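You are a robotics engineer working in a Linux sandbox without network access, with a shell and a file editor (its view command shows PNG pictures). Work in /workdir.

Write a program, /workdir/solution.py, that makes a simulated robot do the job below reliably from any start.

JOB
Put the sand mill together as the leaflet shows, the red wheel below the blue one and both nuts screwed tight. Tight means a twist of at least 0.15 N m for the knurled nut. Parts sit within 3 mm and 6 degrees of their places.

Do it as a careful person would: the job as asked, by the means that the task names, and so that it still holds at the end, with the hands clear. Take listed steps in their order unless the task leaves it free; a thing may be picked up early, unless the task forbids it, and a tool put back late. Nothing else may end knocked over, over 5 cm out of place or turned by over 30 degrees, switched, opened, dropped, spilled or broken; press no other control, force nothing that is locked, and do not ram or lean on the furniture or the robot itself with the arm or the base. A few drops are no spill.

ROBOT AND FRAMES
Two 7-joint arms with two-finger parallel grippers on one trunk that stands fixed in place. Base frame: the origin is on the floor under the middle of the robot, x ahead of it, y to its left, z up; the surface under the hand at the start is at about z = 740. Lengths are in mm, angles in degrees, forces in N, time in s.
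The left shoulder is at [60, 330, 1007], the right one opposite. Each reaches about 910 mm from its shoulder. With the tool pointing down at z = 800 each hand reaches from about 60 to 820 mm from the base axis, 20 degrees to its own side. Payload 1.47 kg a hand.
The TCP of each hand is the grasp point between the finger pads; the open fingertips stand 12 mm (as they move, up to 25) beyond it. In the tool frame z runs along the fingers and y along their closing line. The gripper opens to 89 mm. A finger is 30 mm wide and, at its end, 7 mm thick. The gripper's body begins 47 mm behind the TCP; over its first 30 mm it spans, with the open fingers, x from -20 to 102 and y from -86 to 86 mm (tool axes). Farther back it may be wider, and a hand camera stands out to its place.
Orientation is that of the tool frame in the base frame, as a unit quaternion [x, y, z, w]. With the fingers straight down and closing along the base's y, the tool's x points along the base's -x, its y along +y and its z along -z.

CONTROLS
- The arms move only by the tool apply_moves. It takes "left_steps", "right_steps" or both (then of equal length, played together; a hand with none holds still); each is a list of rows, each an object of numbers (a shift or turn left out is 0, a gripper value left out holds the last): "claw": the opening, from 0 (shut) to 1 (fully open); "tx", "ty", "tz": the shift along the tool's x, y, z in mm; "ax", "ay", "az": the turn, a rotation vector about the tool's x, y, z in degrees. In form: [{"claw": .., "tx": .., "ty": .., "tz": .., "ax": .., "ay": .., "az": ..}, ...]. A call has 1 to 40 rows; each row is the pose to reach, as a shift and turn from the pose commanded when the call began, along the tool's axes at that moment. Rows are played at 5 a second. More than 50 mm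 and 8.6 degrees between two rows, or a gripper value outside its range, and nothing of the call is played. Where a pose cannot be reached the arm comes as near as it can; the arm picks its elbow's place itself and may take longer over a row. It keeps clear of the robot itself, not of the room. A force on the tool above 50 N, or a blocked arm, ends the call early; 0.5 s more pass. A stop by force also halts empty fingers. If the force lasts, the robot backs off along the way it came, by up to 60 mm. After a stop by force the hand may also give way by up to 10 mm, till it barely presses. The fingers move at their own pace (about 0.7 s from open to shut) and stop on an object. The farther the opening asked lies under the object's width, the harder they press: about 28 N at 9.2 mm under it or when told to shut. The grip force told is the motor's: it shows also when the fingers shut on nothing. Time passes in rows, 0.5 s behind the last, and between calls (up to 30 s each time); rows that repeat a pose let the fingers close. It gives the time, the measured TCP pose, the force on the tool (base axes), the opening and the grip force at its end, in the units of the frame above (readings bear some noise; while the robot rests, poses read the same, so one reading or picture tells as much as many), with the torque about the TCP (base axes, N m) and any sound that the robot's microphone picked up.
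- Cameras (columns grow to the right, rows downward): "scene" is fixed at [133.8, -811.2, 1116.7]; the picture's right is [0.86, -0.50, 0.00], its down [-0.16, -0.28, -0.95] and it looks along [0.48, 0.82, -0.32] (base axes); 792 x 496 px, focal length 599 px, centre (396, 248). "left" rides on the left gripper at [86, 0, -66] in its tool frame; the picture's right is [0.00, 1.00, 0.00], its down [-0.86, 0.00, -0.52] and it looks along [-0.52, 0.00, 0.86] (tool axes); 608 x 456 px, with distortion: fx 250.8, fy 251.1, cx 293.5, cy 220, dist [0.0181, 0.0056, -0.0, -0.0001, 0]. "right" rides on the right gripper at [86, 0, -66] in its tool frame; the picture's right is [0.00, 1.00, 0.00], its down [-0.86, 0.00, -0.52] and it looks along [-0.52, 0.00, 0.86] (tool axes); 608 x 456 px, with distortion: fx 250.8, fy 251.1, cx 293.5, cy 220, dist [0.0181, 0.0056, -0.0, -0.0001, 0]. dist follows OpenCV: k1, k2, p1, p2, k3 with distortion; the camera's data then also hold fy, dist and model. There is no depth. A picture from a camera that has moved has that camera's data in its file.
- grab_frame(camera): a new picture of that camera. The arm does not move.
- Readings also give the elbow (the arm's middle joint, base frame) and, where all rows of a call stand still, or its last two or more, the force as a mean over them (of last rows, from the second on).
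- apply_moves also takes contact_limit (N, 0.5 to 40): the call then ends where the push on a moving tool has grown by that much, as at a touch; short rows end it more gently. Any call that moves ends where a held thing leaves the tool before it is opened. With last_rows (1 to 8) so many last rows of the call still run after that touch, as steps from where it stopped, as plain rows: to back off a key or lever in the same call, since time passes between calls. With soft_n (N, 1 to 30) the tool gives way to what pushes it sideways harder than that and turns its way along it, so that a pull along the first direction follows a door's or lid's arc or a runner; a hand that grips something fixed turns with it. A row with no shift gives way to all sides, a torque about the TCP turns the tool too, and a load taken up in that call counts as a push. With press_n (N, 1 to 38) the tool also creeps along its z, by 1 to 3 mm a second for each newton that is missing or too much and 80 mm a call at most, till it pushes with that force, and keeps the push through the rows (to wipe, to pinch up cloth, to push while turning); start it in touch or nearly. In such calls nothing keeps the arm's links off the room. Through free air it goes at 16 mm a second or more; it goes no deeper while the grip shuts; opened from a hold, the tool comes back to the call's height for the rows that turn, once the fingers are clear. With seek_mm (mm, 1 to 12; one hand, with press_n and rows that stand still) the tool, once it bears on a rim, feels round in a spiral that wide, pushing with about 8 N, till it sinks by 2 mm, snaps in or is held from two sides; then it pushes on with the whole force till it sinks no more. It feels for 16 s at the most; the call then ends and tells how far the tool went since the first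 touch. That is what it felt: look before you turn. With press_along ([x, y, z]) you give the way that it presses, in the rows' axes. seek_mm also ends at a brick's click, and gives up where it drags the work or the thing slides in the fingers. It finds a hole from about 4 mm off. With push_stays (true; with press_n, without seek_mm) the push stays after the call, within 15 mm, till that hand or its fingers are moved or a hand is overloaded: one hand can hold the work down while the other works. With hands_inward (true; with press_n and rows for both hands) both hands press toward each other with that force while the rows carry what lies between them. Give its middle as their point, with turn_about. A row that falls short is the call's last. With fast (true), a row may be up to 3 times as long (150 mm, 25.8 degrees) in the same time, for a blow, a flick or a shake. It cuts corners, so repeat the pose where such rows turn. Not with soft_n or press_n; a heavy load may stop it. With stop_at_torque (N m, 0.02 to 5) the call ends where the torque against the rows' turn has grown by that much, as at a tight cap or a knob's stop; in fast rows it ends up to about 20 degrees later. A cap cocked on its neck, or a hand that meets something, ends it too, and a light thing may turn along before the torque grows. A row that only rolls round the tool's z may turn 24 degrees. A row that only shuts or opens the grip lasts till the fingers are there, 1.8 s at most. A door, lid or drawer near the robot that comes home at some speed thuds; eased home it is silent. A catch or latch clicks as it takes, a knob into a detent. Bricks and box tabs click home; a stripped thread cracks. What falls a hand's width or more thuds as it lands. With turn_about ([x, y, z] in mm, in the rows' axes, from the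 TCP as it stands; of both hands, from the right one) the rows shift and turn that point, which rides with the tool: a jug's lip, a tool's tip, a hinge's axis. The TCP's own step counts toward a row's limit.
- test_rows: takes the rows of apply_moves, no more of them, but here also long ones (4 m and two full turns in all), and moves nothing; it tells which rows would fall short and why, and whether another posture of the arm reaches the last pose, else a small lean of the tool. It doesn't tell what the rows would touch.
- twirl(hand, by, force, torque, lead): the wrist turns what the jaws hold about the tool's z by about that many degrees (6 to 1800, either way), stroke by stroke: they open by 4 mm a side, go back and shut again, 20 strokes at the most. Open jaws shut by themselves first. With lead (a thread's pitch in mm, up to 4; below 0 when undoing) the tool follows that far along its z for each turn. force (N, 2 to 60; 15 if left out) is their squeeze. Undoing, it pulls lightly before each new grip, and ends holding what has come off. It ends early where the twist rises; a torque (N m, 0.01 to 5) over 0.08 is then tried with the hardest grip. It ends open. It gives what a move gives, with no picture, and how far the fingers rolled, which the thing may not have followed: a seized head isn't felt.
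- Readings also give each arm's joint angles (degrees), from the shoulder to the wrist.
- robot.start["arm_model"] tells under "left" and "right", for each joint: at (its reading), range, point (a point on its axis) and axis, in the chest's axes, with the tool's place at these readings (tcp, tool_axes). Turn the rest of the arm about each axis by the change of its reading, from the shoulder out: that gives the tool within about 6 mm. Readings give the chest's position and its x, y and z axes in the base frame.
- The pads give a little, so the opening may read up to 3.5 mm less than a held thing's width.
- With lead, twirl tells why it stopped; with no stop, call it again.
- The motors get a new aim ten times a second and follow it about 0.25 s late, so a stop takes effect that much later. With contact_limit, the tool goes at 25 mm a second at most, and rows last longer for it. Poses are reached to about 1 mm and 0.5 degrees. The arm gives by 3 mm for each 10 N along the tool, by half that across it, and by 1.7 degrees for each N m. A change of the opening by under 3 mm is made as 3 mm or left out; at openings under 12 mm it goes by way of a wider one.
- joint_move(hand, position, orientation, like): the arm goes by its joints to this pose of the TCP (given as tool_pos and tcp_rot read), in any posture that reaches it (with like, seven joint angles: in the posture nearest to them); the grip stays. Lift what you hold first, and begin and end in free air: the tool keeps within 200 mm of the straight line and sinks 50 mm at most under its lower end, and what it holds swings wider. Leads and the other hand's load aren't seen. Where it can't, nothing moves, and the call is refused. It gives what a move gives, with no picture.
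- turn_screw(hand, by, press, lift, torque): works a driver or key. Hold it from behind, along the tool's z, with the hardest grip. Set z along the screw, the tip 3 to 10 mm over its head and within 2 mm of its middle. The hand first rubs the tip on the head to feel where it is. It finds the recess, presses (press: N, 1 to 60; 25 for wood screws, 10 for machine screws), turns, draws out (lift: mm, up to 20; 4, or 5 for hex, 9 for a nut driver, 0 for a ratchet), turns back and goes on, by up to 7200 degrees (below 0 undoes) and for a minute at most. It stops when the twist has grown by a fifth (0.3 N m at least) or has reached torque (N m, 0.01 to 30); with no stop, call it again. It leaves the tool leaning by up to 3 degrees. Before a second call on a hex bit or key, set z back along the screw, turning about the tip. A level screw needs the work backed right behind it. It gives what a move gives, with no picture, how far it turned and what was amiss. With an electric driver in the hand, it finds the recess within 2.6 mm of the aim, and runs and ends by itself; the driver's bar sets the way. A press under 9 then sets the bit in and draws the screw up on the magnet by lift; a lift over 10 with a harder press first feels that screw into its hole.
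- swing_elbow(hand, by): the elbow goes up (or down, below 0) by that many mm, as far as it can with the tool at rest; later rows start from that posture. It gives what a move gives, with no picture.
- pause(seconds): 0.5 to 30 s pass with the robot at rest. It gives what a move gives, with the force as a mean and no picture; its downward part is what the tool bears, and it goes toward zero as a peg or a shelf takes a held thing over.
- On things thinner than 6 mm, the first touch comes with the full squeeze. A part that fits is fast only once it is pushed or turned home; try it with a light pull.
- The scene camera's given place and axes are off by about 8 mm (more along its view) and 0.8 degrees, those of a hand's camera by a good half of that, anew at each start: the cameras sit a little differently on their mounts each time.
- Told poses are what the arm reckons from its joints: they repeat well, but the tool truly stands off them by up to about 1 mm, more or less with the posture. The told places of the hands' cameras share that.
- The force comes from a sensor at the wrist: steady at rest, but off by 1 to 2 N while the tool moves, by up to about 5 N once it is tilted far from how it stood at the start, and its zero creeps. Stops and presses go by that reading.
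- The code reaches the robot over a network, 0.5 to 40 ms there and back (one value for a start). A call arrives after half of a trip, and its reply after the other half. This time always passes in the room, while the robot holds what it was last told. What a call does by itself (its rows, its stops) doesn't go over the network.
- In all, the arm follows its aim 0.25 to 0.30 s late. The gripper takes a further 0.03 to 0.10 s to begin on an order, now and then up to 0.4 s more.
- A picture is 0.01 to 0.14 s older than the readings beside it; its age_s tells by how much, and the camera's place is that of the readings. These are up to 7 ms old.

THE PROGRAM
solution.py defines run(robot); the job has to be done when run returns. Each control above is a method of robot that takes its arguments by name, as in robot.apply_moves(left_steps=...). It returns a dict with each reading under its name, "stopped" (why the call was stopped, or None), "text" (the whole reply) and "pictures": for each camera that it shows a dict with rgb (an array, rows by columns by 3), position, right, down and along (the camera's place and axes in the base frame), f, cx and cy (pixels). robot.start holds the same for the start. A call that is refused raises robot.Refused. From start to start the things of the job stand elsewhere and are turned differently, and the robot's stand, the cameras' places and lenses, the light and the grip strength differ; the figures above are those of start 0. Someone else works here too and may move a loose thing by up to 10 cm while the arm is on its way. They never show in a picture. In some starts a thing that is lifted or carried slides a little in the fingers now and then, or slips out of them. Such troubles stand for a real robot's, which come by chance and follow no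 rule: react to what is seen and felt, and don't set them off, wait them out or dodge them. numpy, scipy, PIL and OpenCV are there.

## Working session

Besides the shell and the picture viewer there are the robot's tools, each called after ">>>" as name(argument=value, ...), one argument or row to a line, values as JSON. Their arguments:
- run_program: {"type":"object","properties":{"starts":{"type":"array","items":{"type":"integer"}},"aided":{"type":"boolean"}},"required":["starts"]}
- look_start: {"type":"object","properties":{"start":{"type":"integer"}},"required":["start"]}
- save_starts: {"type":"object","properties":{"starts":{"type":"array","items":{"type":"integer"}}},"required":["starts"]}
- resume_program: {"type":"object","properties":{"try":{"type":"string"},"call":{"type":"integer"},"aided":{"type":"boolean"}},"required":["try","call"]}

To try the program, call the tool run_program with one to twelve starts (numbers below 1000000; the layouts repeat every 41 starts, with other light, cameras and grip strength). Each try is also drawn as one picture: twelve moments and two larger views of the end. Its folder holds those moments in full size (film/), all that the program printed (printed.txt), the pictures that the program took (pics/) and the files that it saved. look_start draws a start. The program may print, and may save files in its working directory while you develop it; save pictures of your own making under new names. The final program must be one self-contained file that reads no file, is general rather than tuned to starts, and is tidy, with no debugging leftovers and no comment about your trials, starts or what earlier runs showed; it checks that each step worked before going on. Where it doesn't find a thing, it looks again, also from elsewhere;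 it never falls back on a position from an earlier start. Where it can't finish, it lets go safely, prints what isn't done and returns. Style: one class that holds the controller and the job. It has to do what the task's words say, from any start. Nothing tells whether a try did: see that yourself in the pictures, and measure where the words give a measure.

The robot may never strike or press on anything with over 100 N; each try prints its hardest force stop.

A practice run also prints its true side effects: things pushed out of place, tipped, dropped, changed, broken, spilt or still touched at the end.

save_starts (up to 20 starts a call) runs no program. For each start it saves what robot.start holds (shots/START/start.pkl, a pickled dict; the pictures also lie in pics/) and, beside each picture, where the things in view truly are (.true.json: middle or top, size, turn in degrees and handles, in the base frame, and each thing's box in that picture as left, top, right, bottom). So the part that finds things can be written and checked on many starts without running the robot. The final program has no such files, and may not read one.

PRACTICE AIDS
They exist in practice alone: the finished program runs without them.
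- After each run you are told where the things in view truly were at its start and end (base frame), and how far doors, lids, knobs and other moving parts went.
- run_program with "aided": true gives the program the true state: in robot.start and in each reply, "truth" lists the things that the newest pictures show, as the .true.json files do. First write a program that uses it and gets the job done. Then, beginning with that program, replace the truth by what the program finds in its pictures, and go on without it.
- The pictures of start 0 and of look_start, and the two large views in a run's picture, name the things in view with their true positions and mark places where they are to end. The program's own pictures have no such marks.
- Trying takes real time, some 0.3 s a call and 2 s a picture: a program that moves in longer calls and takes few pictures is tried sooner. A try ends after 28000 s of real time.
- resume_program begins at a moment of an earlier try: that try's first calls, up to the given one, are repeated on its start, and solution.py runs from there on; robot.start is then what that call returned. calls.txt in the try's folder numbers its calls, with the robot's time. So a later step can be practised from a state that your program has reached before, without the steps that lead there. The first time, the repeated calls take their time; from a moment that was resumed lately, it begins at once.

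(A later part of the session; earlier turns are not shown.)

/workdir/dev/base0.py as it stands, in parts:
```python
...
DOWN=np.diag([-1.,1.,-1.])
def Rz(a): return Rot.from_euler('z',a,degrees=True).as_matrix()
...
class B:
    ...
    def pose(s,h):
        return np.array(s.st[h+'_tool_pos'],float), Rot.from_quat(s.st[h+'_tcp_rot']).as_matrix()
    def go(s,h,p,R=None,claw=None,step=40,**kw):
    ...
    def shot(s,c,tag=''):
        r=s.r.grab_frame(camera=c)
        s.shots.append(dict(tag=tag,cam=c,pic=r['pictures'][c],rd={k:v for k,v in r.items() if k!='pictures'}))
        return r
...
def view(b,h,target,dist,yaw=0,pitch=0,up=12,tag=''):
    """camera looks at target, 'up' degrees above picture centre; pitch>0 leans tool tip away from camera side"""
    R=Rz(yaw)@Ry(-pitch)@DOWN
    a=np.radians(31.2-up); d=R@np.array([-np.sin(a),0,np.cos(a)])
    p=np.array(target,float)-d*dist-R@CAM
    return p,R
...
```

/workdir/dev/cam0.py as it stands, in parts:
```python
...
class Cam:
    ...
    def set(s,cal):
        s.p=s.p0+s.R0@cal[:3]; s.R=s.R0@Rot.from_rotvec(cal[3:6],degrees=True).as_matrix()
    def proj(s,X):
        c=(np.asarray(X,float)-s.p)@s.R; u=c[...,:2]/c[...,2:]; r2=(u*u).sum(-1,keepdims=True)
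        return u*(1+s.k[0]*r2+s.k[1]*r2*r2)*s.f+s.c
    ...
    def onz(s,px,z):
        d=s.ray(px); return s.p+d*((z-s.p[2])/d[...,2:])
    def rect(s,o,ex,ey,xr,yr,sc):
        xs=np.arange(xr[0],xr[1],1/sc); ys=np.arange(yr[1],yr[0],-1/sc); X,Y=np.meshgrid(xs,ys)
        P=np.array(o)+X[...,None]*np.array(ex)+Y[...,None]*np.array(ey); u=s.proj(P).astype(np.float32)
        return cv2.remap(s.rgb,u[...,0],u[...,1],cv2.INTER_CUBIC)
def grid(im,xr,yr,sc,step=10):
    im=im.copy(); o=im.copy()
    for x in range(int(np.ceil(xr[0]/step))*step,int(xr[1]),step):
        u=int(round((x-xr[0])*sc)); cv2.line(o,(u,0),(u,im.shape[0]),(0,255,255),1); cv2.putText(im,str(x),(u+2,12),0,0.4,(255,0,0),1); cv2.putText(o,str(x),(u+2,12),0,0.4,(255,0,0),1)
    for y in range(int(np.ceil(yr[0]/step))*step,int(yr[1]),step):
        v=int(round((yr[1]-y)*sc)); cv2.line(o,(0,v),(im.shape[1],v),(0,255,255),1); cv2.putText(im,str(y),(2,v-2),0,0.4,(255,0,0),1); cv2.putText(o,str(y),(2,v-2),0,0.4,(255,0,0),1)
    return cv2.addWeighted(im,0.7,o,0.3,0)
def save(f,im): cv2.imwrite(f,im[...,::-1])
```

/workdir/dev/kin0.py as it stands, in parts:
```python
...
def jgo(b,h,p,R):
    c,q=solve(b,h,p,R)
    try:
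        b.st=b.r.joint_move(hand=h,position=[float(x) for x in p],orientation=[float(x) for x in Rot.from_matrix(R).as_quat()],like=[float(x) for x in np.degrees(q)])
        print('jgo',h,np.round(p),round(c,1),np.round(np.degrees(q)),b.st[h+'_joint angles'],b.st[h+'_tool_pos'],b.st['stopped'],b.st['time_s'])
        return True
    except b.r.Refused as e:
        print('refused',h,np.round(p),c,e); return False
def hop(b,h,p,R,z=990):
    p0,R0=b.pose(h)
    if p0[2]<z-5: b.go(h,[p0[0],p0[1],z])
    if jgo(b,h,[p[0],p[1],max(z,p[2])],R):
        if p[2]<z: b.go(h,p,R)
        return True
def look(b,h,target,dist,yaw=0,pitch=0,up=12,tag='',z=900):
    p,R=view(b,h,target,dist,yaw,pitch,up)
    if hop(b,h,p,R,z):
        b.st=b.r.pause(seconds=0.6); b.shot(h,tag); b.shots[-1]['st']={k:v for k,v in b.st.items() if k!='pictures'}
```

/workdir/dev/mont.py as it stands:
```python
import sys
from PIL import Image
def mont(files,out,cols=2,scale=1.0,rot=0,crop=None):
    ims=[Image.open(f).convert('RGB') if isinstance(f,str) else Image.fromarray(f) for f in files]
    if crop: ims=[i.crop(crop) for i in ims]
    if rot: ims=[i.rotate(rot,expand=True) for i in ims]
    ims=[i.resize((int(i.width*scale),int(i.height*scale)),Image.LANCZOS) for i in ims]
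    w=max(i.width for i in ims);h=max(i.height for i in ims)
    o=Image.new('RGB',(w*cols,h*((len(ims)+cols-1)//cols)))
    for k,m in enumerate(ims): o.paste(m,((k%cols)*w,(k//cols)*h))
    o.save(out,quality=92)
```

View /workdir/v/a.jpg

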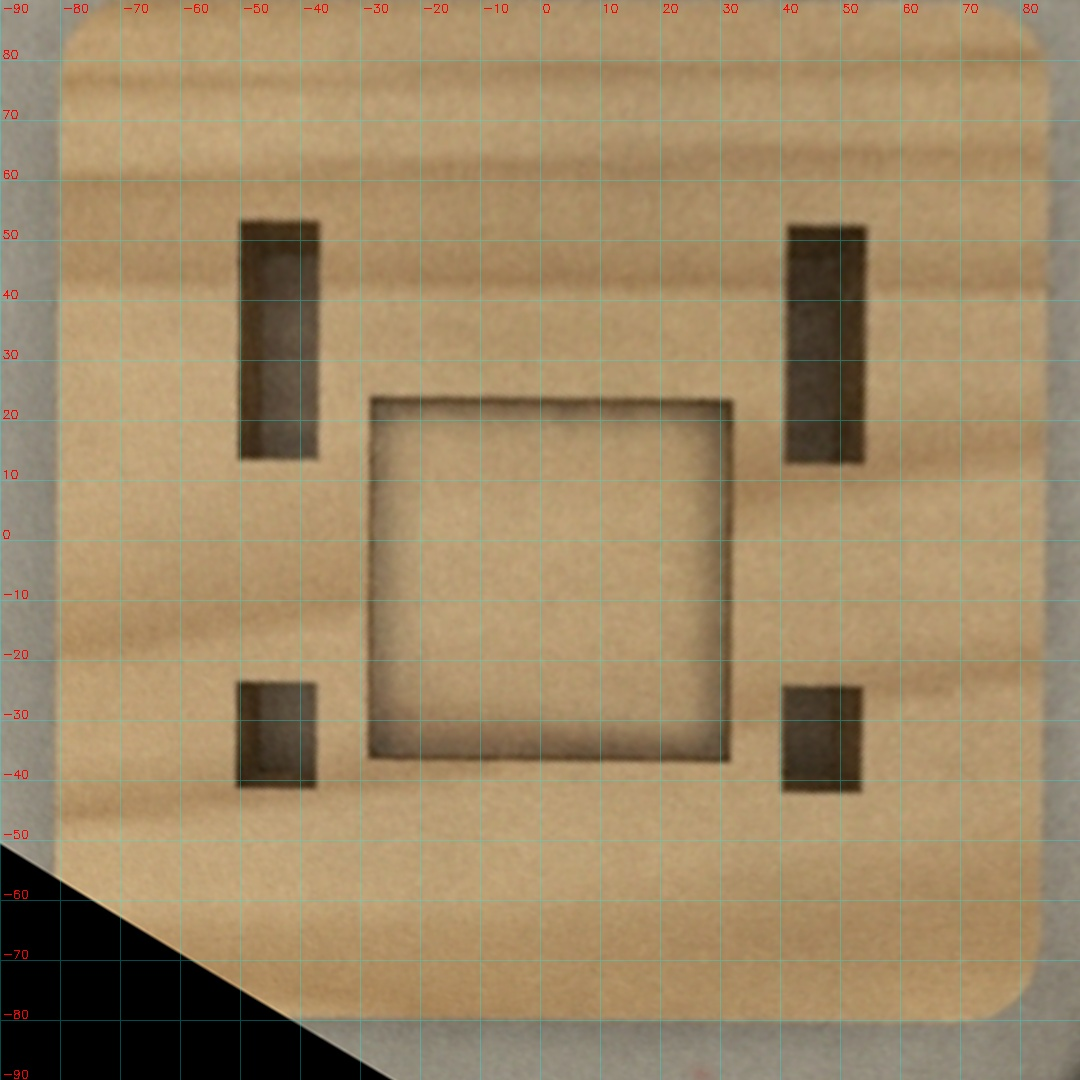

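```bash
cd /workdir; cat > dev/ba1.py <<'E'
import sys; sys.path.insert(0,'/workdir/dev')
from cam0 import *
from scipy.ndimage import map_coordinates, gaussian_filter
S=pickle.load(open('/workdir/runs/007_start4/shots.pkl','rb'))
a=np.radians(-59); ex=np.array([np.cos(a),np.sin(a),0]); ey=np.array([-np.sin(a),np.cos(a),0]); o=np.array([496,91,762.])
cams=[Cam(s['pic']) for s in S[:12]]
# corners of slots in each view via rectified dark blobs
obs=[]
for c in cams:
    sc=4; im=c.rect(o,ex,ey,(-90,90),(-90,90),sc).astype(np.float32); g=im[...,0]
    bg=np.median(g[200:520,200:520]); m=((g<bg*0.66)&(g>3)).astype(np.uint8)
    m=cv2.morphologyEx(m,cv2.MORPH_OPEN,np.ones((21,21),np.uint8))
    n,lab,st,ce=cv2.connectedComponentsWithStats(m); pts=[]
    for t in ((-42,31),(42,31),(-42,-30),(42,-30)):
        u=np.array([(t[0]+90)*sc,(90-t[1])*sc]); k=1+np.argmin(np.linalg.norm(ce[1:]-u,axis=1))
        x,y,w,h=st[k,:4]; cs=np.array([[x,y],[x+w,y],[x+w,y+h],[x,y+h]],float)-.5; L=[]
        for i in range(4):
            p,q=cs[i],cs[(i+1)%4]; d=(q-p)/np.linalg.norm(q-p); nn=np.array([d[1],-d[0]])
            T=p+np.linspace(.2,.8,20)[:,None]*(q-p); ss=np.arange(-14,14.1,.5)
            P=T[:,None]+ss[None,:,None]*nn; pr=map_coordinates(g,[P[...,1],P[...,0]],order=1)
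            dg=np.gradient(gaussian_filter(pr,(1,2)),axis=1); wv=np.maximum(dg-dg.max(1,keepdims=True)*.5,0); e=T+((wv*ss).sum(1)/wv.sum(1))[:,None]*nn
            mu=e.mean(0); v=np.linalg.svd(e-mu)[2][1]; L.append(np.r_[v,-v@mu])
        for i in range(4):
            h_=np.cross(L[i-1],L[i]); uv=h_[:2]/h_[2]; pts.append(c.proj(o+ex*(uv[0]/sc-90)+ey*(90-uv[1]/sc)))
    obs.append(pts)
obs=np.array(obs)
X0=np.mean([c.onz(u,762) for c,u in zip(cams,obs)],0)
for freef in (0,1):
    def res(x):
        r=[]
        X=np.c_[x[10:].reshape(-1,2),np.full(16,x[9])]
        for c,u in zip(cams,obs):
            c.set(x[:6]); c.f=np.array([250.8,251.1])*(1+x[6]*freef/100); c.c=np.array([293.5,220])+x[7:9]*freef; r.append((c.proj(X)-u).ravel())
        return np.concatenate(r)
    x=np.r_[np.zeros(9),762,X0[:,:2].ravel()]; s=least_squares(res,x,loss='soft_l1',f_scale=1); x=s.x
    print(x[:10]); r=res(x).reshape(12,16,2); print('mean',r.mean(1).T,'sd',r.std(1).mean(1))
    X=np.c_[x[10:].reshape(-1,2),np.full(16,x[9])]; print(((X-o)@np.array([ex,ey]).T).reshape(4,8))
    if not freef: pickle.dump(x,open('/workdir/dev/ba1.pkl','wb'))
E
python3 dev/ba1.py
```

```text
[ -0.98  -6.32  13.92   0.21   0.12  -0.36 -14.79  76.53 -20.88 761.88]
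mean [[ 0.03  0.09  0.08 -0.2  -0.13  0.03  0.2  -0.18  2.25  0.04 -0.04  0.02]
 [ 0.22 -0.02 -0.3   0.01  0.17 -0.16 -0.02 -0.01  2.68 -0.44  0.36  0.02]] sd [0.15 0.09 0.11 0.13 0.15 0.15 0.11 0.14 4.84 0.24 0.19 0.15]
[[-47.28  44.5  -35.14  44.44 -35.12   8.26 -47.35   8.32]
 [ 35.75  44.33  47.81  44.25  47.82   8.19  35.64   8.18]
 [-47.28 -25.52 -35.09 -25.5  -35.11 -41.7  -47.31 -41.69]
 [ 35.6  -25.65  47.75 -25.65  47.74 -41.77  35.65 -41.78]]
[ -0.96  -6.33  13.93   0.18   0.06  -0.37  -0.24  -0.28   0.02 761.88]
mean [[ 0.03  0.09  0.07 -0.2  -0.13  0.03  0.19 -0.19  2.24  0.03 -0.04  0.02]
 [ 0.22 -0.02 -0.3   0.02  0.18 -0.16 -0.02 -0.01  2.68 -0.43  0.36  0.01]] sd [0.15 0.08 0.11 0.13 0.15 0.15 0.11 0.14 4.84 0.24 0.18 0.14]
[[-47.38  44.58 -35.22  44.53 -35.2    8.27 -47.45   8.33]
 [ 35.82  44.43  47.9   44.35  47.92   8.21  35.71   8.2 ]
 [-47.37 -25.57 -35.16 -25.55 -35.18 -41.78 -47.39 -41.77]
 [ 35.67 -25.71  47.85 -25.7   47.84 -41.86  35.72 -41.87]]
```

```bash
cd /workdir; cat > dev/x3.py <<'E'
def run(robot):
    import builtins; log=open('log.txt','w'); P=builtins.print
    builtins.print=lambda *a: P(*a,file=log,flush=True)
    b=B(robot)
    base=[496,91,762]
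    b.go('right',[430,-420,1080],DOWN)
    for yaw,pitch,dist in ((0,0,200),(0,-15,170),(90,0,200),(180,0,200),(270,0,200),(0,30,200)):
        look(b,'left',base,dist,yaw,pitch,tag='base',z=1020)
    hop(b,'left',[560,295,1000],Rz(180)@DOWN,1020)
    b.go('left',[560,295,1000],claw=0.4); robot.pause(seconds=1)
    b.go('left',[560,295,922]); b.shot('left','pre')
    b.go('left',[560,295,922],claw=0.); b.shot('left','grip')
    b.go('left',[560,295,960],step=8); b.shot('left','lift')
    for i in range(4): b.st=robot.pause(seconds=0.5); print(b.st['text'].split('right_')[0])
    b.go('left',[500,100,1060],step=20); b.st=robot.pause(seconds=1); b.shot('left','held'); b.shots[-1]['st']=b.st
    for t,d,yaw,pitch in (([482,100,990],190,90,70),([482,100,900],130,90,65),([482,100,1060],150,90,70),([482,100,900],130,50,65),([500,100,1130],260,90,70),([500,100,1130],260,40,60)):
        p,R=view(b,'right',t,d,yaw,pitch,12)
        if d==190: jgo(b,'right',p+[0,-100,0],R)
        b.go('right',p,R); b.st=robot.pause(seconds=1); b.shot('right','side'); b.shots[-1]['st']=b.st
    b.go('right',[430,-300,1080])
    b.go('left',[560,295,1000],step=20); b.go('left',[560,295,945]); b.go('left',[560,295,922],step=4,contact_limit=8); b.go('left',b.pose('left')[0],claw=.4); b.go('left',[560,295,1050])
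    b.go('left',[500,100,1060])
    p,R=view(b,'right',[500,100,1090],190,45,65,12); b.go('right',p+[-30,-30,0],R);b.go('right',p,R)
    for claw in (1,.7,.35,0):
        b.go('left',[500,100,1060],Rz(135)@DOWN,claw=claw); b.st=robot.pause(seconds=1); b.shot('right','fing'); b.shots[-1]['st']=b.st; b.shot('left','fing'); b.shots[-1]['st']=b.st
    for yaw in (135,90,45,180,225):
        b.go('left',[520,120,1000],Rz(yaw)@DOWN,claw=1); b.st=robot.pause(seconds=1); b.shot('right','grip'); b.shots[-1]['st']=b.st
    b.save(); builtins.print=P
E
cat dev/base0.py dev/kin0.py dev/x3.py > solution.py
python3 - <<'E'
import sys; sys.path.insert(0,'/workdir/dev')
from cam0 import *
S=pickle.load(open('/workdir/runs/007_start4/shots.pkl','rb'))
c=Cam(S[36]['pic']); im=c.rect([542,289,740],[1,0,0],[0,0,1],(-80,80),(0,220),4)
save('/workdir/v/a.jpg',grid(im,(-80,80),(0,220),4))
E
```

```text
(no output)
```

View /workdir/v/a.jpg

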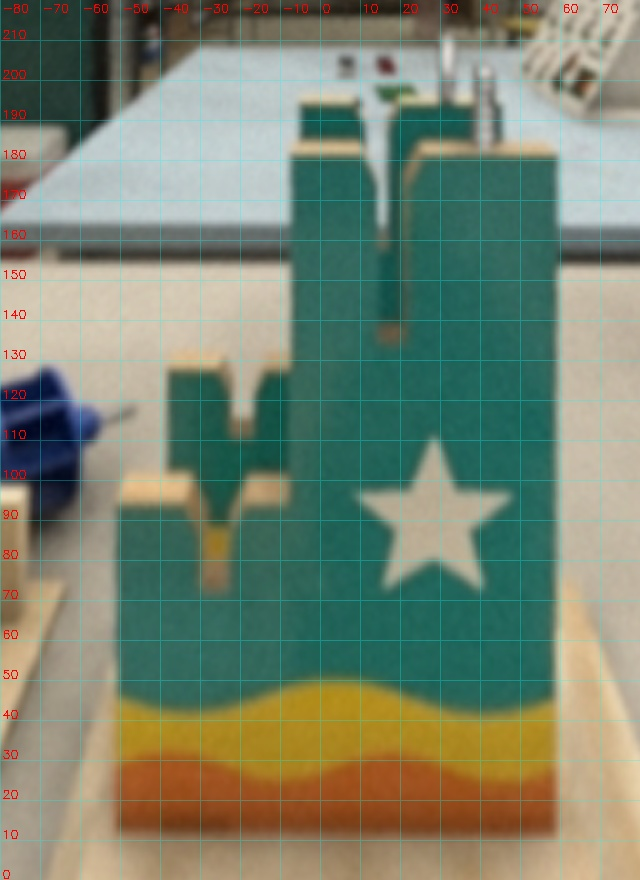

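>>> run_program(
  starts=[4],
)

```text
start 4: the program ran to its end; ended at 131 s after 107 calls; force stops 0; side effects: none; picture: runs/008_start4/film.png
truly, at the start (base frame, mm): mill base middle [496.0, 91.0, 751.0], turned -59.0 degrees; catch tub middle [366.0, -78.0, 755.0], turned 63.0 degrees; mill side middle [542.0, 365.0, 847.0], turned -90.0 degrees; mill side middle [542.0, 295.0, 847.0], turned -90.0 degrees; paddle wheel middle [311.0, 225.0, 768.0], turned -140.0 degrees; paddle wheel middle [412.0, 448.0, 768.0], turned -142.0 degrees; mill bridge middle [470.0, -110.0, 763.0], turned -87.0 degrees; mill funnel middle [595.0, -91.0, 771.0], turned 80.0 degrees; mill sieve middle [314.0, 95.0, 750.0], turned 24.0 degrees; knurled nut middle [641.0, 71.0, 746.0], turned -24.0 degrees; knurled nut middle [540.0, -297.0, 746.0], turned 157.0 degrees; leaflet middle [783.0, 24.0, 873.0], turned -89.0 degrees
truly, at the end (base frame, mm): mill base middle [496.0, 91.0, 751.0], turned -59.0 degrees; catch tub middle [366.0, -78.0, 755.0], turned 63.0 degrees; mill side middle [542.0, 365.0, 847.0], turned -90.0 degrees; mill side middle [579.0, -8.0, 759.0], turned 121.0 degrees; paddle wheel middle [311.0, 225.0, 768.0], turned -140.0 degrees; paddle wheel middle [412.0, 448.0, 768.0], turned -142.0 degrees; mill bridge middle [470.0, -110.0, 763.0], turned -87.0 degrees; mill funnel middle [595.0, -91.0, 771.0], turned 80.0 degrees; mill sieve middle [314.0, 95.0, 750.0], turned 24.0 degrees; knurled nut middle [641.0, 71.0, 746.0], turned -24.0 degrees; knurled nut middle [540.0, -297.0, 746.0], turned 157.0 degrees; leaflet middle [789.0, 24.0, 873.0], turned -90.0 degrees
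```

```bash
cd /workdir; tail -n +18 runs/008_start4/log.txt | grep -v -E 'joint angles|elbow|^$|torque' | cut -c1-170 | head -70
```

```text
go left [452.1  91.  878.5] -> [452.   91.1 878.8] err 0.3 0.12 None [31.5, -4.6, 1.2, 145.9, -51.4, 19.9, -101.3] [0.2, -0.3, -0.5] 88.8 t 40.1
go left [ 452.1   91.2 1020. ] -> [ 452.1   90.6 1019.8] err 0.6 0.2 None [38.2, -19.6, -0.8, 137.0, -27.5, 41.3, -125.1] [0.0, -0.4, -0.4] 88.8 t 42.6
jgo left [ 560  295 1020] 0.5 [  4.   4.  -0. 103.   0.  73.   4.] [13.0, 4.5, -9.5, 102.9, 1.0, 72.6, 3.3] [559.8, 295.0, 1020.1] None 45.9
go left [ 560  295 1000] -> [ 559.9  294.9 1000. ] err 0.1 0.36 None [13.1, 5.0, -9.3, 105.6, 0.5, 69.5, 3.6] [0.0, -0.2, -0.2] 88.8 t 46.6
go left [ 560  295 1000] -> [560.7 295.2 999.8] err 0.8 0.11 None [13.0, 5.2, -9.3, 105.4, 0.6, 69.6, 3.5] [0.2, -0.3, -0.1] 35.1 t 47.8
go left [560 295 922] -> [559.6 295.1 922. ] err 0.4 0.0 None [12.7, 8.7, -9.0, 114.2, 1.2, 57.4, 3.1] [0.1, -0.3, -0.4] 35.1 t 50.4
go left [560 295 922] -> [559.8 295.1 922.4] err 0.5 0.0 None [12.7, 8.6, -9.0, 114.2, 1.3, 57.4, 3.1] [0.4, -0.5, -0.2] 11.8 t 51.6
go left [560 295 960] -> [560.2 294.7 960.1] err 0.4 0.11 None [12.7, 6.5, -8.9, 110.4, 0.8, 63.2, 3.4] [0.2, 0.0, -1.6] 11.8 t 53.2
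time_s: 54.3
left_tool_pos: [560.2, 294.7, 959.8]
left_tcp_rot: [1.0, -0.001, -0.001, -0.003]
left_ft_force: [0.1, -0.3, -1.7]
left_mean force: [0.17, -0.2, -1.54]
left_grip_width: 11.8
left_finger_force: 26.6
time_s: 55.3
left_tool_pos: [560.2, 294.8, 959.9]
left_tcp_rot: [1.0, -0.001, -0.001, -0.003]
left_ft_force: [0.2, -0.1, -1.5]
left_mean force: [0.16, -0.18, -1.57]
left_grip_width: 11.8
left_finger_force: 27.2
time_s: 56.4
left_tool_pos: [560.2, 294.7, 959.9]
left_tcp_rot: [1.0, -0.001, 0.0, -0.003]
left_ft_force: [0.3, -0.1, -1.5]
left_mean force: [0.15, -0.16, -1.58]
left_grip_width: 11.8
left_finger_force: 27.0
time_s: 57.4
left_tool_pos: [560.2, 294.7, 959.9]
left_tcp_rot: [1.0, -0.001, -0.001, -0.003]
left_ft_force: [0.1, 0.0, -1.6]
left_mean force: [0.14, -0.13, -1.59]
left_grip_width: 11.8
left_finger_force: 27.0
go left [ 500  100 1060] -> [ 499.4   99.7 1059.7] err 0.7 0.0 None [24.9, 3.4, 2.9, 97.6, -0.5, 79.2, 27.9] [0.2, -0.2, -1.6] 11.8 t 60.4
jgo right [ 482.  -99. 1051.] 0.5 [  2.  -4.  -0. 128.  74.  77.  58.] [12.7, -4.2, -10.2, 128.7, 74.2, 76.4, 57.7] [481.8, -98.4, 1050.6] None 67.3
go right [ 482.     1.5 1050.9] -> [4.825e+02 9.000e-01 1.051e+03] err 0.8 0.12 None [19.6, -1.0, -2.2, 125.5, 82.2, 64.7, 60.3] [-0.7, -1.0, 2.0] 88.8 t 68.4
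go right [482.   66.8 963.2] -> [481.5  67.  963. ] err 0.6 0.27 None [25.0, 10.6, 3.3, 122.4, 88.1, 52.6, 53.8] [-0.9, -0.5, 2.5] 88.8 t 71.2
go right [ 482.    41.4 1120.3] -> [ 481.7   42.6 1111.3] err 9.1 1.81 None [21.7, -2.3, 1.4, 118.3, 79.5, 61.5, 72.7] [0.6, 3.3, -12.9] 88.1 t 74.1
go right [460.7  74.6 963.2] -> [465.3  76.1 972.6] err 10.6 1.78 None [30.5, 2.2, 14.6, 127.5, 166.3, 16.6, 9.9] [-0.5, 0.2, 2.2] 88.8 t 77.4
go right [ 500.   -68.5 1191.9] -> [467.2  70.7 979.3] err 256.2 38.43 stopped in row 1 (left hand): the held thing left the tool; the commanded pose is now the measured 
go right [3.8110e+02 2.0000e-01 1.2202e+03] -> [3.8080e+02 1.0000e-01 1.2197e+03] err 0.6 0.18 None [68.4, -19.7, -7.3, 106.4, 147.3, -39.0, 35.6] [0.0, 0.8, 0.9] 88.8 t 
go right [ 430 -300 1080] -> [ 430.5 -300.6 1081.7] err 1.9 0.16 None [71.4, -67.8, -45.7, 135.6, 136.6, -40.4, 1.3] [-0.8, 0.4, 1.1] 88.8 t 87.8
go left [ 560  295 1000] -> [559.1 295.  999.8] err 0.9 0.11 None [11.6, 4.9, -7.8, 105.7, 0.5, 69.5, 3.6] [0.0, -0.6, -0.1] 0.0 t 90.6
go left [560 295 945] -> [560.2 294.8 945.6] err 0.7 0.16 None [11.4, 7.3, -7.6, 111.9, 0.8, 60.9, 3.4] [0.0, 0.0, 0.4] 0.0 t 91.5
go left [560 295 922] -> [560.7 294.9 921.7] err 0.8 0.11 None [11.3, 8.8, -7.5, 114.1, 1.0, 57.3, 3.3] [0.3, -0.2, -0.2] 0.0 t 93.3
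go left [560.7 294.9 921.7] -> [560.8 294.9 921.6] err 0.1 0.0 None [11.3, 8.8, -7.6, 114.1, 1.0, 57.3, 3.3] [0.3, -0.2, -0.2] 35.9 t 94.2
go left [ 560  295 1050] -> [ 559.   295.5 1049.6] err 1.2 0.11 None [11.1, 4.1, -7.3, 98.6, 0.2, 77.5, 3.7] [0.5, -0.2, -0.4] 35.9 t 95.6
go left [ 500  100 1060] -> [ 500.9  100.  1060.4] err 1.0 0.16 None [23.2, 3.7, 4.6, 97.2, -0.6, 79.4, 28.0] [0.0, -0.4, 0.1] 35.9 t 97.3
go right [ 404.3    4.3 1159.3] -> [ 404.6    3.2 1158.8] err 1.2 0.19 None [63.8, -23.4, -8.6, 122.1, 144.5, -19.4, 35.5] [-0.5, 0.5, 1.3] 88.8 t 100.2
go right [ 434.3   34.3 1159.3] -> [ 434.3   33.9 1159.1] err 0.5 0.17 None [68.0, -15.4, -13.8, 114.9, 144.7, -18.0, 34.7] [-0.1, 0.3, 1.0] 88.8 t 101.3
go left [ 500  100 1060] -> [ 500.1   99.7 1060. ] err 0.3 0.26 None [21.9, 3.4, 6.1, 97.7, -0.7, 78.9, -16.9] [0.0, -0.4, -0.1] 88.8 t 103.1
go left [ 500  100 1060] -> [ 500.    99.9 1059.8] err 0.2 0.54 None [21.7, 3.3, 6.0, 97.8, 0.0, 78.8, -17.7] [0.3, -0.3, -0.2] 62.9 t 106.0
go left [ 500  100 1060] -> [ 499.5  100.5 1059.9] err 0.7 0.34 None [21.9, 3.2, 6.1, 98.0, -0.7, 78.8, -16.8] [0.3, -0.2, -0.2] 30.7 t 108.3
go left [ 500  100 1060] -> [ 500.    99.7 1059.6] err 0.5 0.45 None [21.8, 3.7, 6.1, 97.3, -0.3, 79.3, -17.4] [0.4, -0.4, 0.0] 0.0 t 110.7
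go left [ 520  120 1000] -> [ 520.   120.  1000.1] err 0.1 0.37 None [19.9, 5.7, 4.7, 104.8, -0.1, 69.4, -20.3] [0.3, -0.3, 0.1] 88.8 t 113.5
go left [ 520  120 1000] -> [519.7 119.6 999.9] err 0.5 0.3 None [18.0, 5.7, 6.9, 104.8, -0.7, 69.4, -64.8] [-0.1, -0.5, 0.0] 88.8 t 116.8
go left [ 520  120 1000] -> [ 519.9  119.9 1000. ] err 0.1 0.34 None [16.0, 5.8, 9.1, 104.7, -1.2, 69.5, -109.8] [-0.1, -0.4, -0.3] 88.8 t 120.2
go left [ 520  120 1000] -> [520.2 120.6 999.5] err 0.8 0.43 None [20.6, 6.0, 4.0, 104.3, -0.2, 70.0, 24.4] [0.1, -0.4, -0.2] 88.8 t 125.7
go left [ 520  120 1000] -> [ 520.1  120.  1000.3] err 0.3 0.28 None [22.3, 5.8, 2.4, 104.5, -0.3, 69.8, 70.0] [0.1, 0.0, -0.3] 88.8 t 129.1
```

View /workdir/runs/008_start4/film.png

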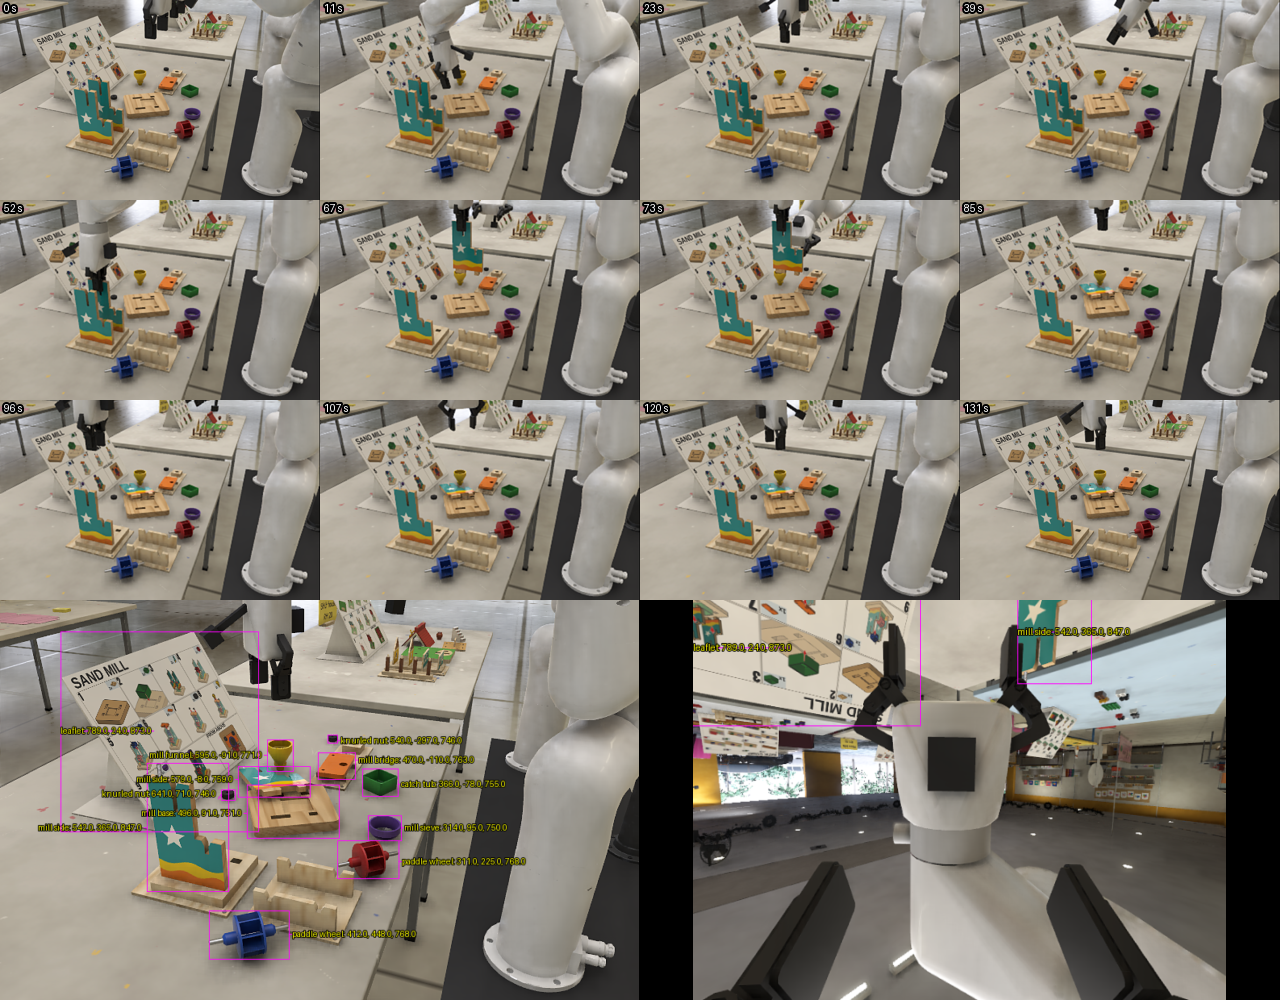

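```bash
cd /workdir; python3 -c "
import sys; sys.path.insert(0,'dev')
from mont import mont; import pickle
S=pickle.load(open('runs/008_start4/shots.pkl','rb'))
print([(i,s['cam'][0],s['tag']) for i,s in enumerate(S)])
mont([S[i]['pic']['rgb'] for i in (6,9,10,11,13,16)],'v/a.jpg',3,.9,0)
"
```

```text
[(0, 'l', 'base'), (1, 'l', 'base'), (2, 'l', 'base'), (3, 'l', 'base'), (4, 'l', 'base'), (5, 'l', 'base'), (6, 'l', 'pre'), (7, 'l', 'grip'), (8, 'l', 'lift'), (9, 'l', 'held'), (10, 'r', 'side'), (11, 'r', 'side'), (12, 'r', 'side'), (13, 'r', 'side'), (14, 'r', 'side'), (15, 'r', 'side'), (16, 'r', 'fing'), (17, 'l', 'fing'), (18, 'r', 'fing'), (19, 'l', 'fing'), (20, 'r', 'fing'), (21, 'l', 'fing'), (22, 'r', 'fing'), (23, 'l', 'fing'), (24, 'r', 'grip'), (25, 'r', 'grip'), (26, 'r', 'grip'), (27, 'r', 'grip'), (28, 'r', 'grip')]
```

View /workdir/v/a.jpg

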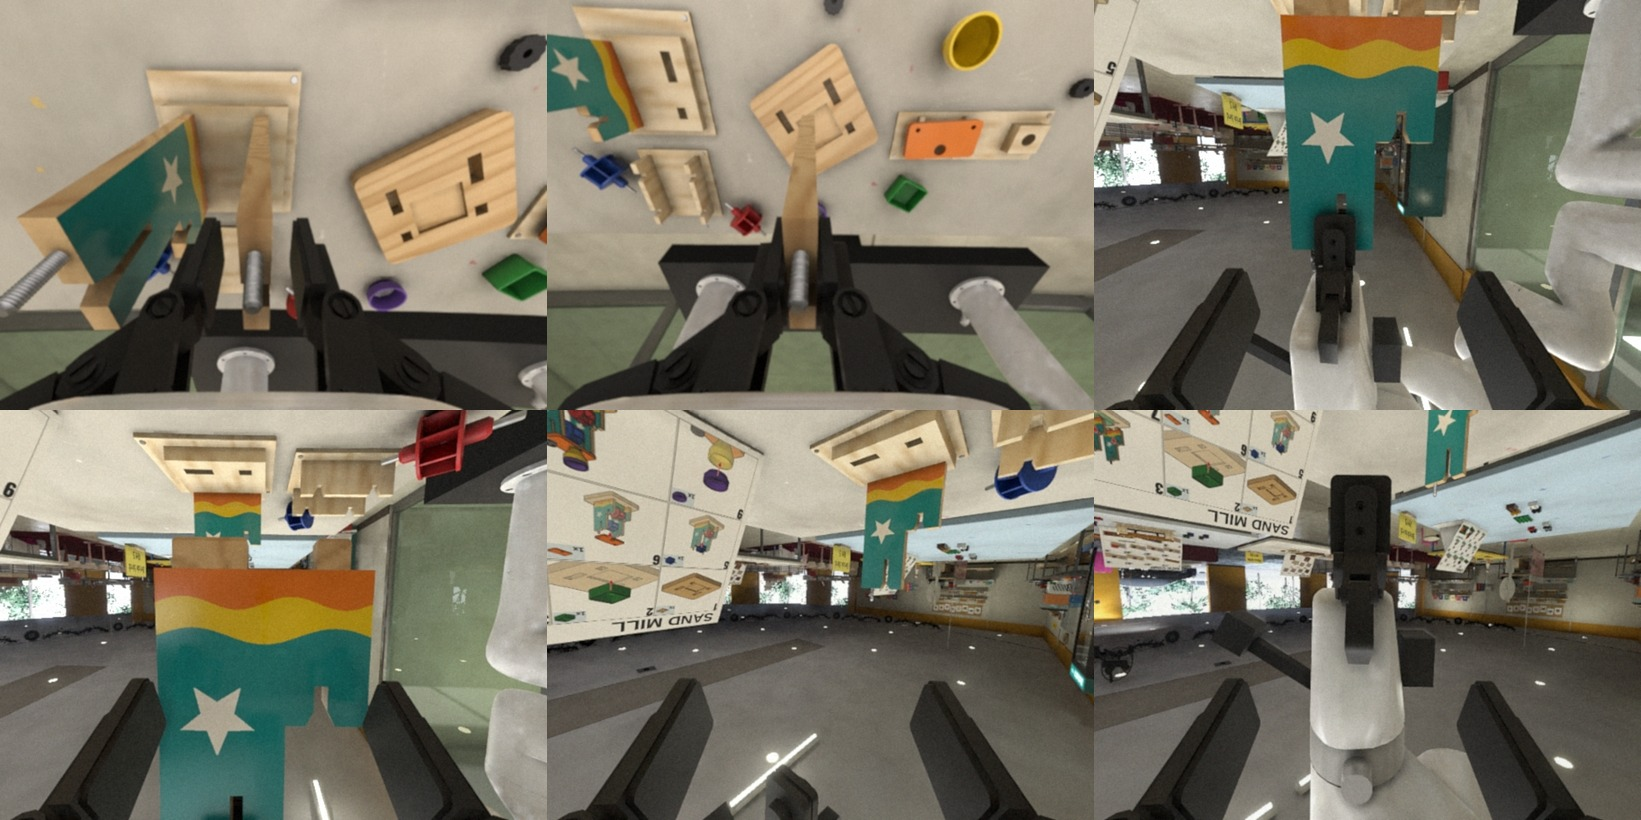

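```bash
cd /workdir; cat >> dev/cam0.py <<'E'
CALR4=np.array([-0.98,-6.32,13.92,0.21,0.12,-0.36])
def toolpose(s,h):
    return np.array(s['st'][h+'_tool_pos']),Rot.from_quat(s['st'][h+'_tcp_rot']).as_matrix()
E
python3 - <<'E'
import sys; sys.path.insert(0,'/workdir/dev')
from cam0 import *
S=pickle.load(open('/workdir/runs/008_start4/shots.pkl','rb'))
ims=[]
p,R=toolpose(S[10],'left')
c=Cam(S[10]['pic'],CALR4); a=grid(c.rect(p-6*R[:,1]*np.sign(R[1,1]),R[:,0],-R[:,2],(-85,50),(-190,30),5),(-85,50),(-190,30),5)
p,R=toolpose(S[11],'left')
c=Cam(S[11]['pic'],CALR4); b=grid(c.rect(p-6*R[:,1]*np.sign(R[1,1]),R[:,0],-R[:,2],(-85,50),(-190,-60),8),(-85,50),(-190,-60),8)
o=np.zeros((1100,a.shape[1]+b.shape[1],3),np.uint8); o[:,:a.shape[1]]=a; o[:b.shape[0],a.shape[1]:]=b
save('/workdir/v/a.jpg',o)
ims=[]
for i in (16,22,24,25):
    p,R=toolpose(S[i],'left'); c=Cam(S[i]['pic'],CALR4); print(R.T@(c.p-p),S[i]['st']['left_grip_width'])
for i in (16,22):
    p,R=toolpose(S[i],'left'); c=Cam(S[i]['pic'],CALR4);ims.append(grid(c.rect(p,R[:,0],R[:,2],(-90,120),(-190,40),3),(-90,120),(-190,40),3,20))
for i in (26,28):
    p,R=toolpose(S[i],'left'); c=Cam(S[i]['pic'],CALR4); print(R.T@(c.p-p));ims.append(grid(c.rect(p,R[:,1],R[:,2],(-105,105),(-190,40),3),(-105,105),(-190,40),3,20))
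save('/workdir/v/b.jpg',np.vstack([np.hstack(ims[:2]),np.hstack(ims[2:])]))
E
```

```text
[  0.76 174.02 -44.48] 88.8
[  1.93 174.72 -42.92] 0.0
[   1.95  203.34 -102.73] 88.8
[ 144.15  141.83 -104.31] 88.8
[ 202.31   -1.59 -104.81]
[-203.06    0.81 -103.51]
```

View /workdir/v/a.jpg

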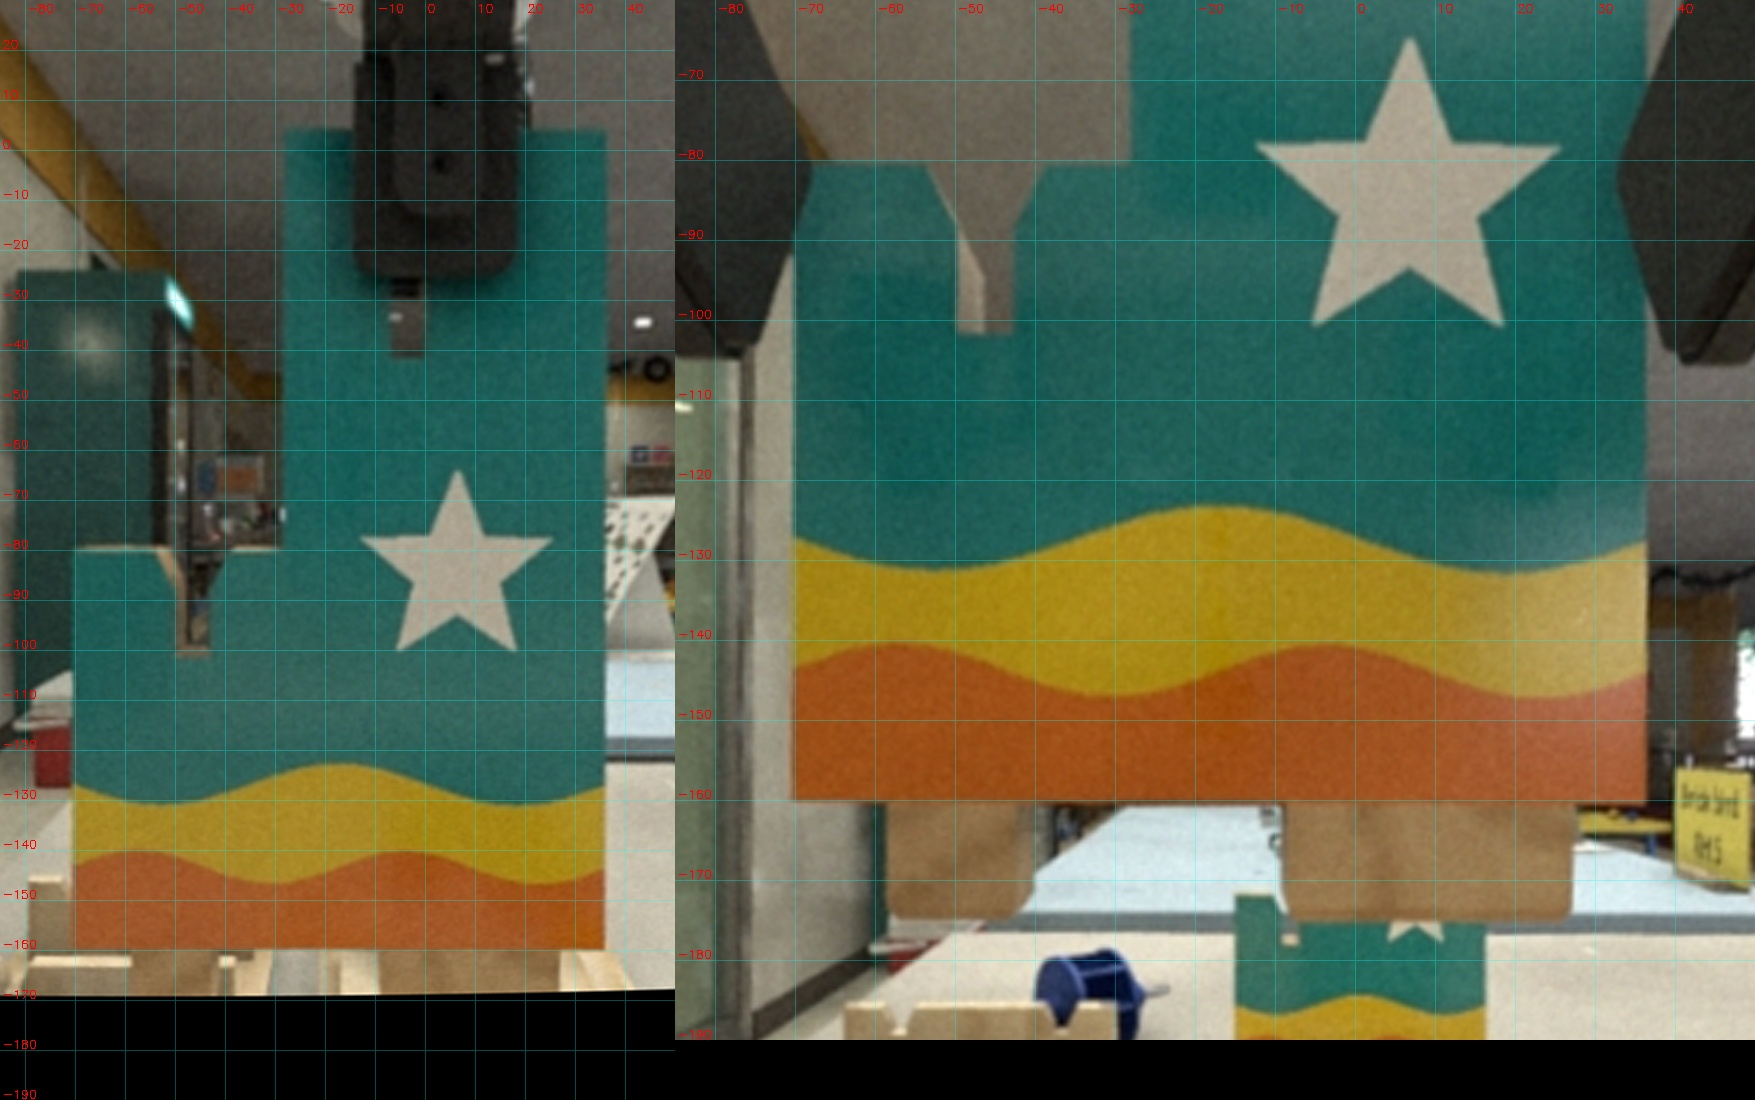

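View /workdir/v/b.jpg

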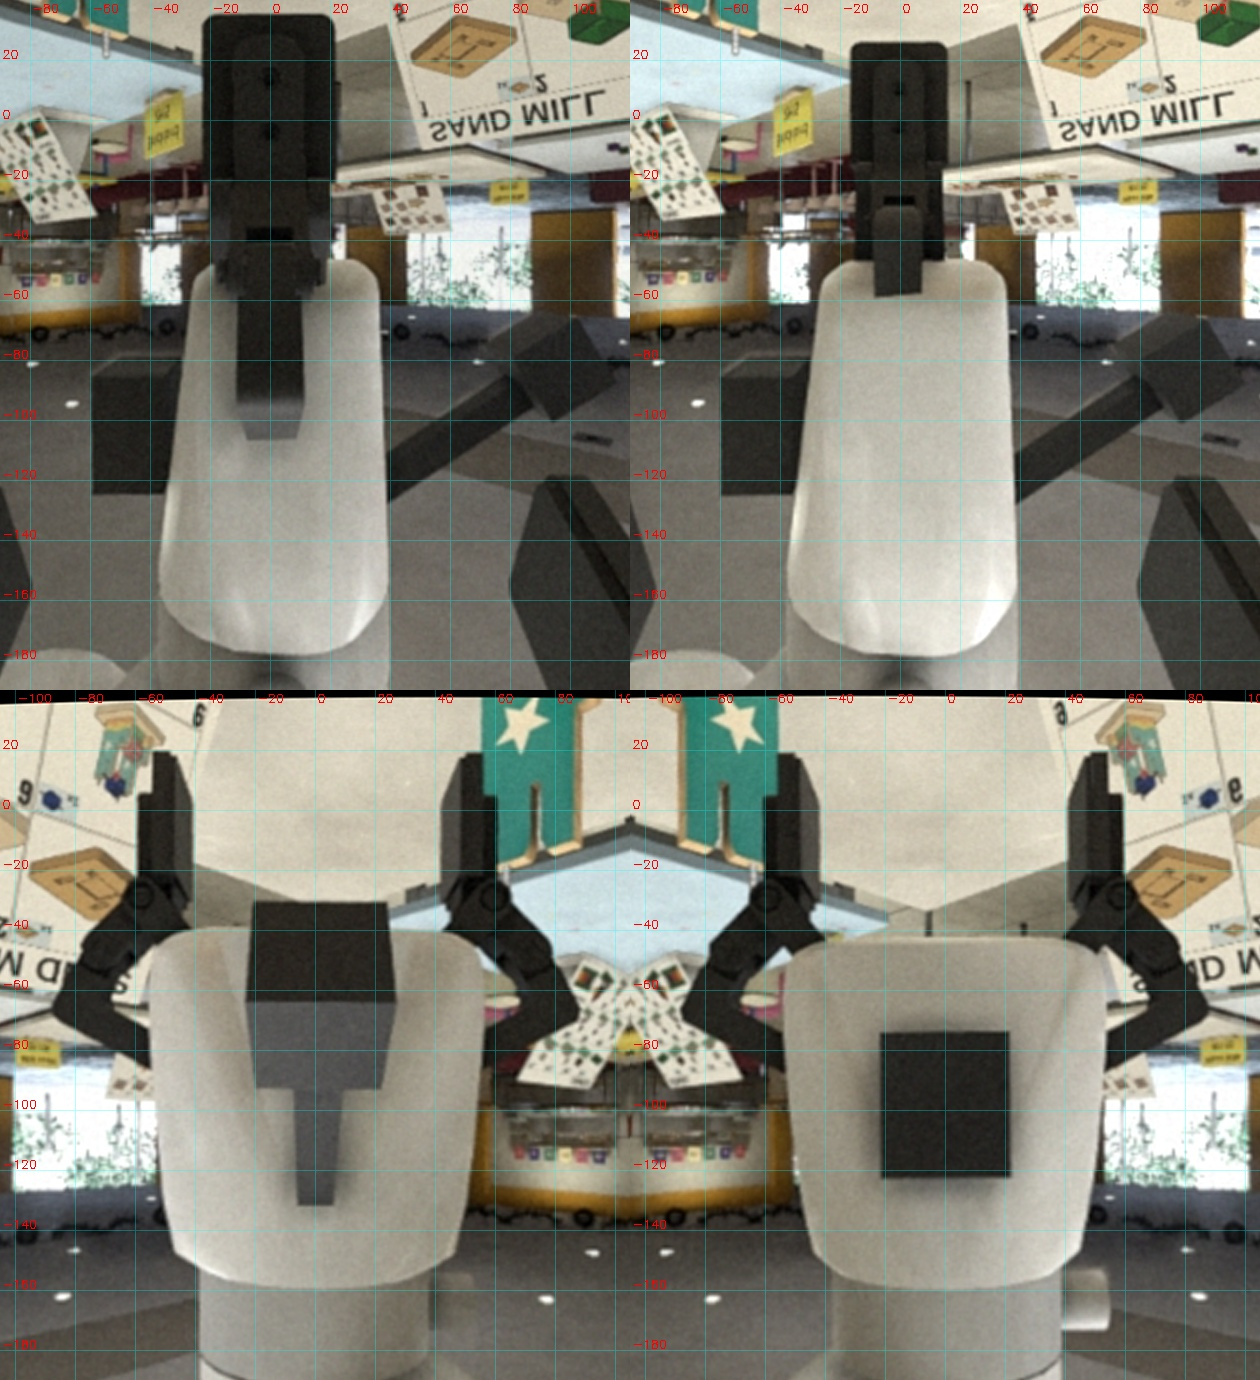

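```bash
cd /workdir
cat > dev/x4.py <<'E'
def run(robot):
    import builtins; log=open('log.txt','w'); P=builtins.print
    builtins.print=lambda *a: P(*a,file=log,flush=True)
    np.set_printoptions(precision=2,suppress=True)
    b=B(robot); h='left'
    b.go('right',[430,-420,1080],DOWN)
    jgo(b,h,[520,50,1000],Rz(120)@DOWN)
    p0,R0=b.pose(h); print(p0)
    def rep(tag):
        p,R=b.pose(h); print(tag,R0.T@(p-p0),Rot.from_matrix(R0.T@R).as_rotvec(degrees=True),b.st['time_s'])
    for i in range(3): b.st=robot.pause(seconds=.5); rep('pause')
    for k,st in (('tx',.3),('ty',.3),('tz',.3),('ax',.1),('ay',.1),('az',.1)):
        c=0
        for sgn in (1,1,1,1,-1,-1,-1,-1,-1,-1,1,1):
            c+=sgn*st; b.st=robot.apply_moves(left_steps=[{k:sgn*st}]); rep(f'{k} {c:.1f}')
    for i in range(3):
        b.st=robot.apply_moves(left_steps=[{'tx':30}]);b.st=robot.apply_moves(left_steps=[{'tx':-30}]); rep('back x')
        b.st=robot.pause(seconds=.5); rep('pause')
        b.st=robot.apply_moves(left_steps=[{'tz':-30}]);b.st=robot.apply_moves(left_steps=[{'tz':30},{'tz':30},{'tz':30}]); rep('back z')
    print(robot.test_rows(left_steps=[{'tx':500}])); print(robot.test_rows(left_steps=[{'tx':50}]))
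    print(robot.pause(seconds=.5)['text'])
    builtins.print=P
E
cat dev/base0.py dev/kin0.py dev/x4.py > solution.py
```

```text
(no output)
```

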